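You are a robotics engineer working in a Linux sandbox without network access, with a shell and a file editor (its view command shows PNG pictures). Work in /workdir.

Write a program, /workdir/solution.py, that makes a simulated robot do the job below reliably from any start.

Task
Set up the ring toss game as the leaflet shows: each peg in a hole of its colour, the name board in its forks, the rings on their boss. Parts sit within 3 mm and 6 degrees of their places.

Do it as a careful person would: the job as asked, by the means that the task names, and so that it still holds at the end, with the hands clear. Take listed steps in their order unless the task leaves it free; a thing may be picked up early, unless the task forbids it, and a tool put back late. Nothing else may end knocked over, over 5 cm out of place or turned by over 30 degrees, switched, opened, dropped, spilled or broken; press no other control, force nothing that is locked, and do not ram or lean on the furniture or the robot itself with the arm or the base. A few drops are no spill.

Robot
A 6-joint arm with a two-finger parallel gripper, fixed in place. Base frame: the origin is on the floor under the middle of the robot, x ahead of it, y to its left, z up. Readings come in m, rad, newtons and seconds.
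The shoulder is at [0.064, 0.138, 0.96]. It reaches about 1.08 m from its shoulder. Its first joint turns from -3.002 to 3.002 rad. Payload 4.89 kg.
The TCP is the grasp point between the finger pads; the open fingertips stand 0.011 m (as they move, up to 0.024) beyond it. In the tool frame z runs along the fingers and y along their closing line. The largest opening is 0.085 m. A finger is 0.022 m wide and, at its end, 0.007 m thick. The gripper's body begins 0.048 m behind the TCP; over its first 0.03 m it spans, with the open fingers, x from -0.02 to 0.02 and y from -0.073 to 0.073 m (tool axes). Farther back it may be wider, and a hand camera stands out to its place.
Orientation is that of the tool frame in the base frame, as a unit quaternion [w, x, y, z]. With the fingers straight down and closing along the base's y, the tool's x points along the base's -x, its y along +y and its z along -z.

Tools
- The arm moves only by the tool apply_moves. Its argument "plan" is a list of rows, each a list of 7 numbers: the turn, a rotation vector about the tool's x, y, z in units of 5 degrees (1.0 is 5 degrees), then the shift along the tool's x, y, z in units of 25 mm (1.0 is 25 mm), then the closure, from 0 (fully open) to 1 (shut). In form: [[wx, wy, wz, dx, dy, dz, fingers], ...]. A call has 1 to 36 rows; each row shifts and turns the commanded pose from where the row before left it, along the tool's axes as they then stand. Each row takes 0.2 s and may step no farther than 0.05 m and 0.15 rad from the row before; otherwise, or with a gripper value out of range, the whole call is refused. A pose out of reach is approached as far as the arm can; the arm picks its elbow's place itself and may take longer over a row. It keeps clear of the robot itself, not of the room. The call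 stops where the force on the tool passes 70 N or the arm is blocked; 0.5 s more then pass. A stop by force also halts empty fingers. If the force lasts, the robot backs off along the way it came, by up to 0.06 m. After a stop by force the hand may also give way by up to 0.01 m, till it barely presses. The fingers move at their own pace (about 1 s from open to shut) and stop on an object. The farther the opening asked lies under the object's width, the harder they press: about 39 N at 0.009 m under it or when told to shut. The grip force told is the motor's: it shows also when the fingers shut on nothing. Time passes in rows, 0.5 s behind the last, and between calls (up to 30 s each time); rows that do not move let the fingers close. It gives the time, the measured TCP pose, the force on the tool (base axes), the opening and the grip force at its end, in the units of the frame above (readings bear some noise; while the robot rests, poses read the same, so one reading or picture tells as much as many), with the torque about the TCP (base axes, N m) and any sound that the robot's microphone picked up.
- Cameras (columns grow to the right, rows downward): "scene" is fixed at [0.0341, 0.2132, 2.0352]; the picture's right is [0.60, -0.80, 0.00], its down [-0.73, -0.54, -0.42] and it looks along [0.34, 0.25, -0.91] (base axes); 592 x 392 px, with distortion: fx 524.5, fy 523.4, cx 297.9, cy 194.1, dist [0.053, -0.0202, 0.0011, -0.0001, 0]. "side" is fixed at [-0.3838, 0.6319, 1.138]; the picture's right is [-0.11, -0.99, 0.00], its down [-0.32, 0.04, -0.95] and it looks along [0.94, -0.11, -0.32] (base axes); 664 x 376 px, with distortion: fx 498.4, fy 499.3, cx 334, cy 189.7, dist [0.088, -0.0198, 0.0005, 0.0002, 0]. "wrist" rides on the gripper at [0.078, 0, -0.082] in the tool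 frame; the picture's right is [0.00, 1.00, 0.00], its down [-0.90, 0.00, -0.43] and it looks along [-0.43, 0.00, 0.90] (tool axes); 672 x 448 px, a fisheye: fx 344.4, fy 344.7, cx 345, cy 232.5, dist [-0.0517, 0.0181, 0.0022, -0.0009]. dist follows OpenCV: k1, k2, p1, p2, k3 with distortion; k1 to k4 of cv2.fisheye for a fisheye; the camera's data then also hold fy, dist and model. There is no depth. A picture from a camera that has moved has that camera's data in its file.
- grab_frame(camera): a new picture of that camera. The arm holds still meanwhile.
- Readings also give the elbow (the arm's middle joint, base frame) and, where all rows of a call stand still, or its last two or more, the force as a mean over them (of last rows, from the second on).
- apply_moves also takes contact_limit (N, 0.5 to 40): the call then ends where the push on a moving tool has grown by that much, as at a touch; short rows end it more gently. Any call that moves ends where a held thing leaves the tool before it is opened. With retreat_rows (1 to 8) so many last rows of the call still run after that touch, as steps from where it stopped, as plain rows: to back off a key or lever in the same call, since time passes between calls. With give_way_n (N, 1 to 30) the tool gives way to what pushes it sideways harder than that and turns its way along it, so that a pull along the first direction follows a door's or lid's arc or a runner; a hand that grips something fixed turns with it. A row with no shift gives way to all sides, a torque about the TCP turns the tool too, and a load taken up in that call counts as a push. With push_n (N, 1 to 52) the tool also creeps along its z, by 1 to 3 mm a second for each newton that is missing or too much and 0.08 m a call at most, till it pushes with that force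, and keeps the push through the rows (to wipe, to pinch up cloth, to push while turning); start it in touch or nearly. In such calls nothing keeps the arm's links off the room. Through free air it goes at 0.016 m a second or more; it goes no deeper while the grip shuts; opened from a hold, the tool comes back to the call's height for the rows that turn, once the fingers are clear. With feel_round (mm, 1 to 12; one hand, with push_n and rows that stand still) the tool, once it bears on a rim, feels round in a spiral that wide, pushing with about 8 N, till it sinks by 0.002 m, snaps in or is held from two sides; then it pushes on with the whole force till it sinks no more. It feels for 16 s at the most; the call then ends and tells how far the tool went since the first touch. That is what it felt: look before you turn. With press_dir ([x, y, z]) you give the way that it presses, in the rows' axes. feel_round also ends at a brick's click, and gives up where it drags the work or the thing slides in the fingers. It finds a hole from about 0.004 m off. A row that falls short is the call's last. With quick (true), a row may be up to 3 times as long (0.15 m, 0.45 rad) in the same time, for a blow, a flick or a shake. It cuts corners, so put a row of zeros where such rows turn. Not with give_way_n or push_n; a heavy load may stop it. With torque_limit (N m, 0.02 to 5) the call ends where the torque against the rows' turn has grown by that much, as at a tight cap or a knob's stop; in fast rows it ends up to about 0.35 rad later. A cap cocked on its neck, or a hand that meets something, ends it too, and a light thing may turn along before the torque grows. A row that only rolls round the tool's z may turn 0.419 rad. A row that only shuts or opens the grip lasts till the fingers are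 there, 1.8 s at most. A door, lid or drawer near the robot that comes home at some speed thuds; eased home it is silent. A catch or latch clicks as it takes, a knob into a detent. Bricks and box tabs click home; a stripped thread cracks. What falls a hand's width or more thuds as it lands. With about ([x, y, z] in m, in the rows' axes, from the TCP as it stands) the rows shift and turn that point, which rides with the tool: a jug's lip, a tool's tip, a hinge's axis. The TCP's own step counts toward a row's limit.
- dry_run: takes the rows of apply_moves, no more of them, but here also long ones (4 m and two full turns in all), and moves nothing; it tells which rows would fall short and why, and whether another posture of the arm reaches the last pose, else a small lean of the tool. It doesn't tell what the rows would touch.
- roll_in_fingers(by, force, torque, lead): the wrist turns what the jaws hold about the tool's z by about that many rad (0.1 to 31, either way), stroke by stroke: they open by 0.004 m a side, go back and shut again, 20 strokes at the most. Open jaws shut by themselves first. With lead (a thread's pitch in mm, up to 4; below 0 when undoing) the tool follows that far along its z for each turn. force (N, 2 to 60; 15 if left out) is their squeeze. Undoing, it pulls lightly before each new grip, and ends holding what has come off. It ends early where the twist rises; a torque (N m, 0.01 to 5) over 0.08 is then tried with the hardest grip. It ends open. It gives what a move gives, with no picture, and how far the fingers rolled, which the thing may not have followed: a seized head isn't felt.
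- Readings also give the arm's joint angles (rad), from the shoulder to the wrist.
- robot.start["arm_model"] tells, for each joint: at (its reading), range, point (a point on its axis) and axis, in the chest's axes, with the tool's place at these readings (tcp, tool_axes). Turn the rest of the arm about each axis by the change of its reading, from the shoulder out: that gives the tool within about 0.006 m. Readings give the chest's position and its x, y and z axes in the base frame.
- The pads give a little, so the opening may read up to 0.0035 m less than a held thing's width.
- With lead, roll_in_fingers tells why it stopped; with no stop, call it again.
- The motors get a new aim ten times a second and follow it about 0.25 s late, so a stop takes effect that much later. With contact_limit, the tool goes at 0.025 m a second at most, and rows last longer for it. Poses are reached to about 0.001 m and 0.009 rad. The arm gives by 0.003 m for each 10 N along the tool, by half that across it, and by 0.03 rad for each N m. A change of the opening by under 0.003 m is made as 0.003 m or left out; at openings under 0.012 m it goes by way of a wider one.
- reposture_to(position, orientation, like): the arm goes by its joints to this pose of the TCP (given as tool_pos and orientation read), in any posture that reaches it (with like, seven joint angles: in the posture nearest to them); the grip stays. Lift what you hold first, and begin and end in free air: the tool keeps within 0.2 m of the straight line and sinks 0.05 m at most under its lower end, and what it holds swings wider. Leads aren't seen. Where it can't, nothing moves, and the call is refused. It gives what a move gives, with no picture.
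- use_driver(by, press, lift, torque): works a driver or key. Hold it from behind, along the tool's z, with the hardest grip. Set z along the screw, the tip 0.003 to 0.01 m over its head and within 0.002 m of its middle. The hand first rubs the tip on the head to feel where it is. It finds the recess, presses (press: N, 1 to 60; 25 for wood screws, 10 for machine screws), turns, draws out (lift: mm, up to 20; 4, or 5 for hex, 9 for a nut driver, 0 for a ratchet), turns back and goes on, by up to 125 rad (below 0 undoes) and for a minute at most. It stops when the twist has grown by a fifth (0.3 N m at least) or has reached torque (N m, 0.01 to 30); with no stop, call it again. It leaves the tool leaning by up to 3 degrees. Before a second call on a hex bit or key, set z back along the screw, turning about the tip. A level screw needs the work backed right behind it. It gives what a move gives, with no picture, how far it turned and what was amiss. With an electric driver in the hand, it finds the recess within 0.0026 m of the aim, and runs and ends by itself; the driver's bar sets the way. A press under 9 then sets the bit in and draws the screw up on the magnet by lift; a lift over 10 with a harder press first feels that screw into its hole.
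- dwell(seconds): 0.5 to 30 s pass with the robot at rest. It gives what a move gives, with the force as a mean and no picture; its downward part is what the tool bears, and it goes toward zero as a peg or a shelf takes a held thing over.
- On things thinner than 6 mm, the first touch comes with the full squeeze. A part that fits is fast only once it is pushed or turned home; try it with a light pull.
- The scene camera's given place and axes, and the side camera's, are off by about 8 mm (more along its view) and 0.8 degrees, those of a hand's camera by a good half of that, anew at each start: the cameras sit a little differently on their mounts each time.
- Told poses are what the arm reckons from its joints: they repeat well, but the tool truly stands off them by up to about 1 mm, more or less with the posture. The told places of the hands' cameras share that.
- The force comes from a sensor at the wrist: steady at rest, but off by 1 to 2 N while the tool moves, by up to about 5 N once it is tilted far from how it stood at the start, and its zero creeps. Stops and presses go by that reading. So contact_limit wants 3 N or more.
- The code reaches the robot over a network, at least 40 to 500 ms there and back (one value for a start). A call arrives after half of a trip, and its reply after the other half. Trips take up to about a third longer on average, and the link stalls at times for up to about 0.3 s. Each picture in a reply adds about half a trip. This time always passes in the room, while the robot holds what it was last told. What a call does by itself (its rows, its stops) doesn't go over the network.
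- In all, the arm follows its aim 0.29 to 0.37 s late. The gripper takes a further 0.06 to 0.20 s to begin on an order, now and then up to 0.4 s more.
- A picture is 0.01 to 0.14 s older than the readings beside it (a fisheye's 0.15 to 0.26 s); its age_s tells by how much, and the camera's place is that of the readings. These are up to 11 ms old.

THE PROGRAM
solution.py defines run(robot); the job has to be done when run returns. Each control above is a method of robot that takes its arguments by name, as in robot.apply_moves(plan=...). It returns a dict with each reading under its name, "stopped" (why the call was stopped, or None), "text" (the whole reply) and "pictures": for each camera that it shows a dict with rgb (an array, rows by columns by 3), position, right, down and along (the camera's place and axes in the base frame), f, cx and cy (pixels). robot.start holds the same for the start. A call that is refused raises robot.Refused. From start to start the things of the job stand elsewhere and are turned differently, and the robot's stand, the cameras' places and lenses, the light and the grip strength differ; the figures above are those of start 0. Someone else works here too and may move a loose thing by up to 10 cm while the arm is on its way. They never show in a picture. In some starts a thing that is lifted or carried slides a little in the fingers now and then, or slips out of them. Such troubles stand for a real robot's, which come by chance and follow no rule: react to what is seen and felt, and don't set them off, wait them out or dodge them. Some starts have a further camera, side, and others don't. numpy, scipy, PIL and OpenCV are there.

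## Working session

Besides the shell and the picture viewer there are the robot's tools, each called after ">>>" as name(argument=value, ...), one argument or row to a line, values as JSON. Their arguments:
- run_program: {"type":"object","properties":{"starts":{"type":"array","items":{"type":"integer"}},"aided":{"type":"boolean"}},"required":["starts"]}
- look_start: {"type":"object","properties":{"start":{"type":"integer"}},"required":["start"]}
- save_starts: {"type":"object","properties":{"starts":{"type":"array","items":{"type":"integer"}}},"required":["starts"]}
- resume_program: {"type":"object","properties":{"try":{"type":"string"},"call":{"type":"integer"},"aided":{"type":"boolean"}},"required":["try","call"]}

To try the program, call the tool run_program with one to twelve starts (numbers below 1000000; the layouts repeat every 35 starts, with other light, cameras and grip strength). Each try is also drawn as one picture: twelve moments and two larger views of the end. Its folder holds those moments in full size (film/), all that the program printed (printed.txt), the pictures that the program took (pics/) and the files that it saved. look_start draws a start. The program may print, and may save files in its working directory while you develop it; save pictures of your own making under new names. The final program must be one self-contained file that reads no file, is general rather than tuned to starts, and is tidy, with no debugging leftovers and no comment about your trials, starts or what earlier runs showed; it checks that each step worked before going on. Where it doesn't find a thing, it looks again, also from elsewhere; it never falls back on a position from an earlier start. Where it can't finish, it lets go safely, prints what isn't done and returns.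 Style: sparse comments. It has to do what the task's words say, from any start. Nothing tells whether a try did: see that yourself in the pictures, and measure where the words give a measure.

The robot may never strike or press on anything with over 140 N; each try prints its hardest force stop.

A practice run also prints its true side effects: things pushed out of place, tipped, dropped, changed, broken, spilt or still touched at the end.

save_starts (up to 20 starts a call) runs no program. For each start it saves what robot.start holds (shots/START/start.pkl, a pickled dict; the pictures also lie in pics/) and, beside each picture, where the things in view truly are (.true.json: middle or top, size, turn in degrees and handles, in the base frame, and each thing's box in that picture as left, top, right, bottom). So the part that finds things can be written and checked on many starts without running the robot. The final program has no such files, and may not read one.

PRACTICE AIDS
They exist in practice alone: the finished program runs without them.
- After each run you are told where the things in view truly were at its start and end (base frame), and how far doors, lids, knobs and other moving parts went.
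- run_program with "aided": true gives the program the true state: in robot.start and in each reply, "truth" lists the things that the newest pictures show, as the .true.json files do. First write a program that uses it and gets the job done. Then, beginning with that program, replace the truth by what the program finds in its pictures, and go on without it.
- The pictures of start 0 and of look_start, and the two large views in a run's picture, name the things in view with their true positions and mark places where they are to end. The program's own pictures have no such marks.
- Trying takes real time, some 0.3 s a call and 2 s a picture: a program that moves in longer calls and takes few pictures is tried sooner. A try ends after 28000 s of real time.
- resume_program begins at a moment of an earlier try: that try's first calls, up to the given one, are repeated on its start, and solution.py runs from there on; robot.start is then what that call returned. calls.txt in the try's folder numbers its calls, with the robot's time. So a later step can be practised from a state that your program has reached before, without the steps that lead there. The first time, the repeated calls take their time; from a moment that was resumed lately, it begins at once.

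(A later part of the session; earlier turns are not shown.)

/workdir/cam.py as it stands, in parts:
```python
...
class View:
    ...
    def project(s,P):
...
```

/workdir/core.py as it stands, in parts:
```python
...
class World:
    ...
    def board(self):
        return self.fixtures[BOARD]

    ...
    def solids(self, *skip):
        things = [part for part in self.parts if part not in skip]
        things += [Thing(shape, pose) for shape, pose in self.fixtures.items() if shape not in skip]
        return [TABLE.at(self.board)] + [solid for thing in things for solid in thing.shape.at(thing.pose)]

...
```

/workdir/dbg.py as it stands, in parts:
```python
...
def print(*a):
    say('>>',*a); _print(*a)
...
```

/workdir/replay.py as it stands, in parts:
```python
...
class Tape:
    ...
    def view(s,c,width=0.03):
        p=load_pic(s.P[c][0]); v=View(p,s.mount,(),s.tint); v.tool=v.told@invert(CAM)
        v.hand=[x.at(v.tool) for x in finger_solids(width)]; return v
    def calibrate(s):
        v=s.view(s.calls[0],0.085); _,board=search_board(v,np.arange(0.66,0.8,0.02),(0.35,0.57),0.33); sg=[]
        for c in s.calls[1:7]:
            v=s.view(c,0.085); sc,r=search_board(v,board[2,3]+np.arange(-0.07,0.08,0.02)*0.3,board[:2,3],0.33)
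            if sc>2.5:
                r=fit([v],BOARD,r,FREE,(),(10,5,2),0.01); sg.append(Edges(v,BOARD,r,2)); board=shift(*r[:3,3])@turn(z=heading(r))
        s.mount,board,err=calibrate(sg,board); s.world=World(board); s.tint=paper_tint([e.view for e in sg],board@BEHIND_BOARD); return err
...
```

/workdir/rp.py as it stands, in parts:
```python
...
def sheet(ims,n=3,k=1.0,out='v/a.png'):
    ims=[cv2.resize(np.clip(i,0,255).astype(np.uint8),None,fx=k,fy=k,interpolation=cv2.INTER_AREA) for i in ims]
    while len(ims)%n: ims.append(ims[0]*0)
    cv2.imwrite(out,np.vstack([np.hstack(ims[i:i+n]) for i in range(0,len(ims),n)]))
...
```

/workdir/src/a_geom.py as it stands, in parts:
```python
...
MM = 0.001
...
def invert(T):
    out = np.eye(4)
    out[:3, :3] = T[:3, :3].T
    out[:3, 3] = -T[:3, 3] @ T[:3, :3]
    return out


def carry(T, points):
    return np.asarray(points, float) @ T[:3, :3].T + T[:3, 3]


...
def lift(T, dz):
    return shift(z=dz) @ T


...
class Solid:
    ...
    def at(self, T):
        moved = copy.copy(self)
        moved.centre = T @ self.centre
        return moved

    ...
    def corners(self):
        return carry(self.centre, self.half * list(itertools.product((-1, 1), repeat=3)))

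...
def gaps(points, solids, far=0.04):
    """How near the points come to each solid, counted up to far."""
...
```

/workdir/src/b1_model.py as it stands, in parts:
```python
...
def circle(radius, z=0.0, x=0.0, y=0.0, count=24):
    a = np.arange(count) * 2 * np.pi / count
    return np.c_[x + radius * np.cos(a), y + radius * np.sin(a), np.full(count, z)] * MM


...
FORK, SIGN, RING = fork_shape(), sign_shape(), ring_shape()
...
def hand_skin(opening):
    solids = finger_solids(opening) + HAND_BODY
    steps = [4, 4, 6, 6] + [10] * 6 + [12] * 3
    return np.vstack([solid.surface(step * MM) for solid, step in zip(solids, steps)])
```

View /workdir/v/a.png

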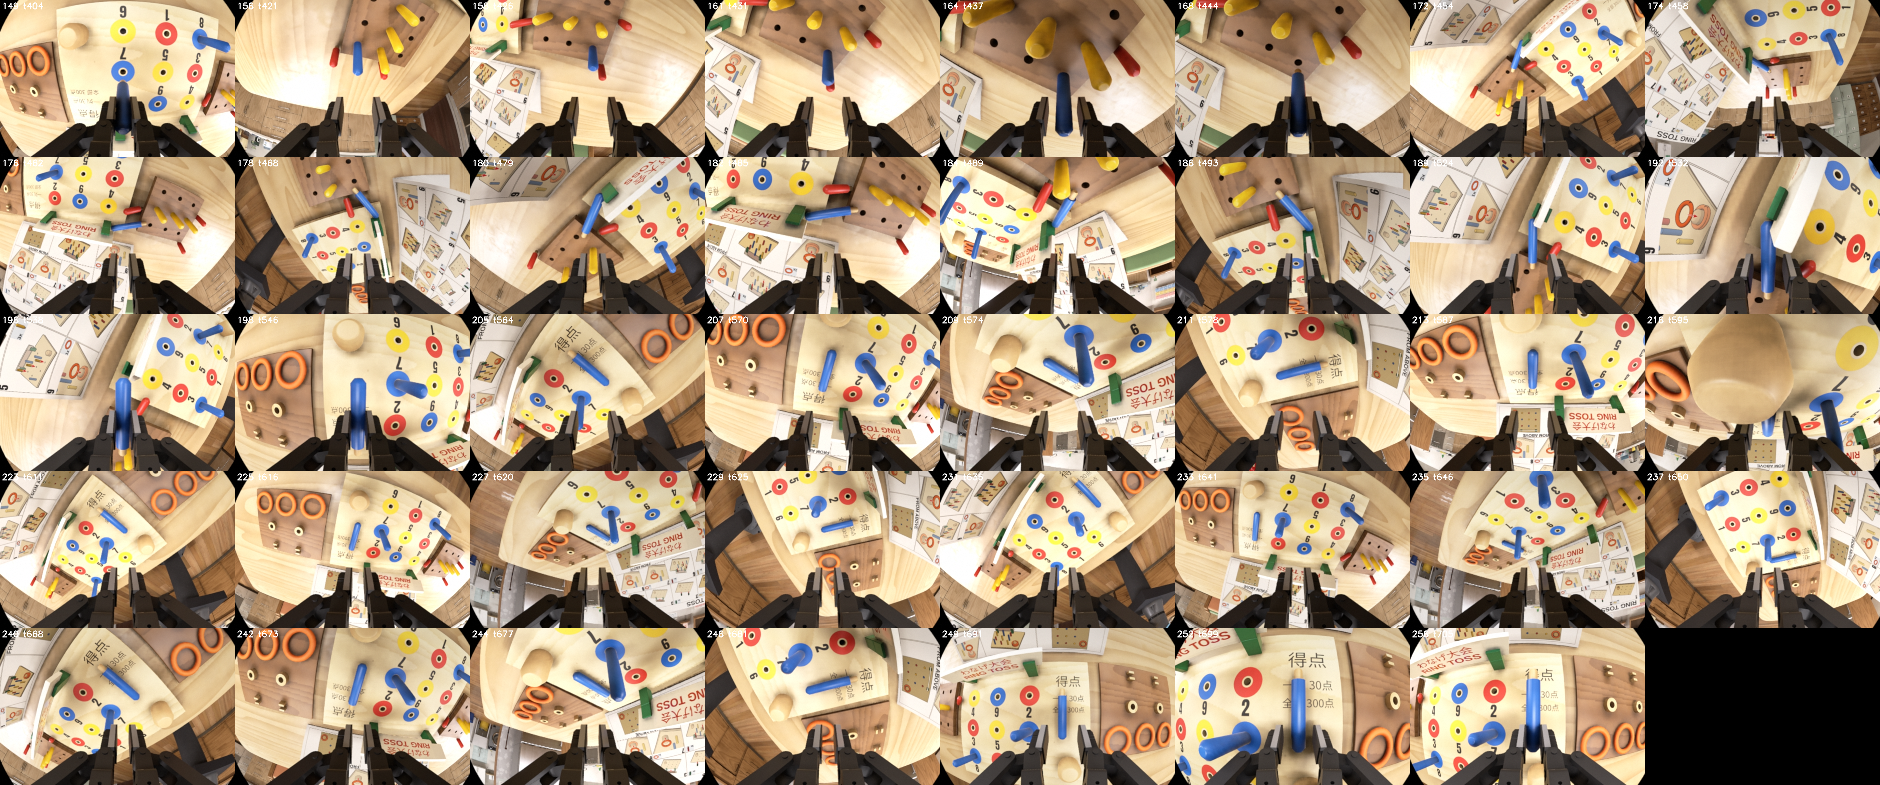

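```bash
cd /workdir && export OMP_NUM_THREADS=1; sed -n 256,288p runs/062_start1184/calls.txt | tr '\n' ';'; cat > t107.py <<'E'
from replay import *
t=Tape('062_start1184'); t.calibrate(); w=t.world
S=w.board@SIGN.places[0]; ims=[]
for c in (182,233,235,259,268,274):
    v=t.view(c,0.016)
    im=np.ascontiguousarray(v.rgb[...,::-1]).astype(np.uint8)
    for p in v.project(carry(S,SIGN.solids[0].corners())): cv2.circle(im,tuple(np.rint(p).astype(int).tolist()),3,(255,0,255),-1)
    cv2.putText(im,str(c),(5,25),0,0.8,(255,255,255),2); ims.append(im)
sheet(ims,3,0.9)
v=t.view(259,0.016); E=invert(w.board)@v.tool; print(np.round(E,3))
for h in (0,20,40,50,55,60):
  print(h,[round(gaps(carry(lift(v.tool,-h*MM),hand_skin(o)),SIGN.at(S),0.1).min()*1000,1) for o in (0.016,0.032)])
E
python t107.py
```

```text
256 705.7 s grab_frame;257 714.4 s apply_moves;258 717.9 s apply_moves;259 718.3 s grab_frame;260 720.3 s apply_moves;261 724.6 s apply_moves;262 726.2 s apply_moves;263 728.6 s apply_moves;264 730.9 s apply_moves;265 737.2 s apply_moves;266 737.6 s grab_frame;267 742.8 s apply_moves;268 743.2 s grab_frame;269 748.4 s apply_moves;270 748.7 s grab_frame;271 758.8 s apply_moves;272 759.2 s grab_frame;273 765.0 s apply_moves;274 765.4 s grab_frame;275 769.5 s apply_moves;276 769.8 s grab_frame;277 773.6 s apply_moves;278 774.0 s grab_frame;279 787.0 s apply_moves;280 788.8 s apply_moves;281 789.1 s grab_frame;282 790.9 s apply_moves;283 795.6 s apply_moves;284 800.4 s apply_moves;285 802.8 s apply_moves;286 804.7 s apply_moves;287 809.3 s apply_moves;288 809.8 s grab_frame;[[-0.003 -1.     0.001 -0.035]
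 [-0.503  0.003  0.864  0.042]
 [-0.864  0.002 -0.503  0.15 ]
 [ 0.     0.     0.     1.   ]]
0 [np.float64(53.6), np.float64(54.5)]
20 [np.float64(43.6), np.float64(44.6)]
40 [np.float64(39.1), np.float64(39.9)]
50 [np.float64(39.1), np.float64(39.9)]
55 [np.float64(39.1), np.float64(39.9)]
60 [np.float64(39.1), np.float64(39.9)]
```

View /workdir/v/a.png

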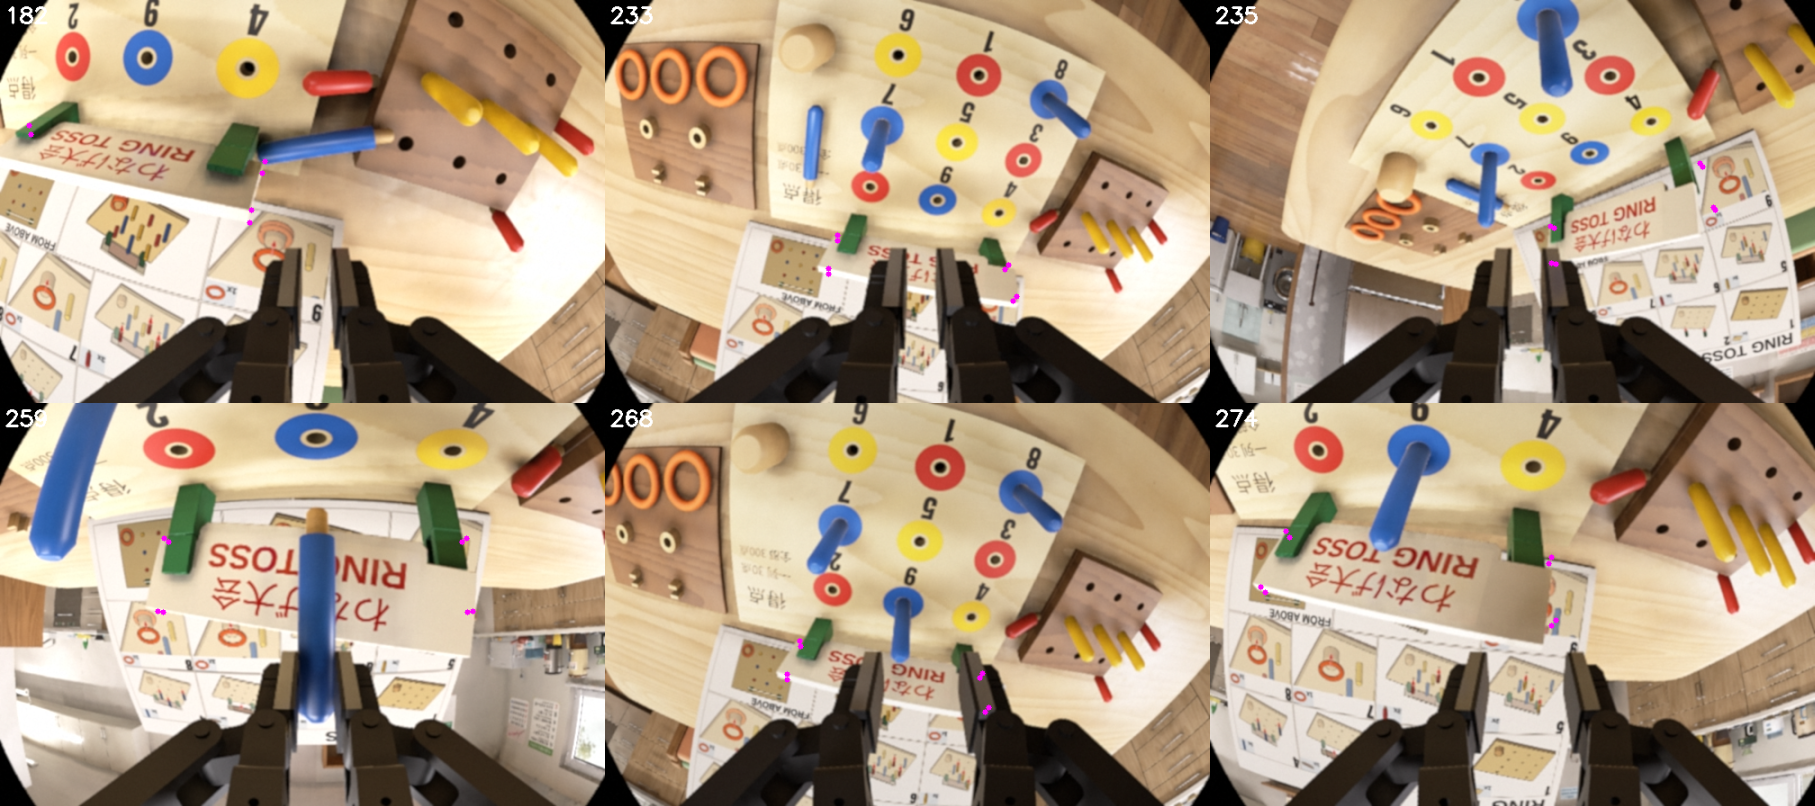

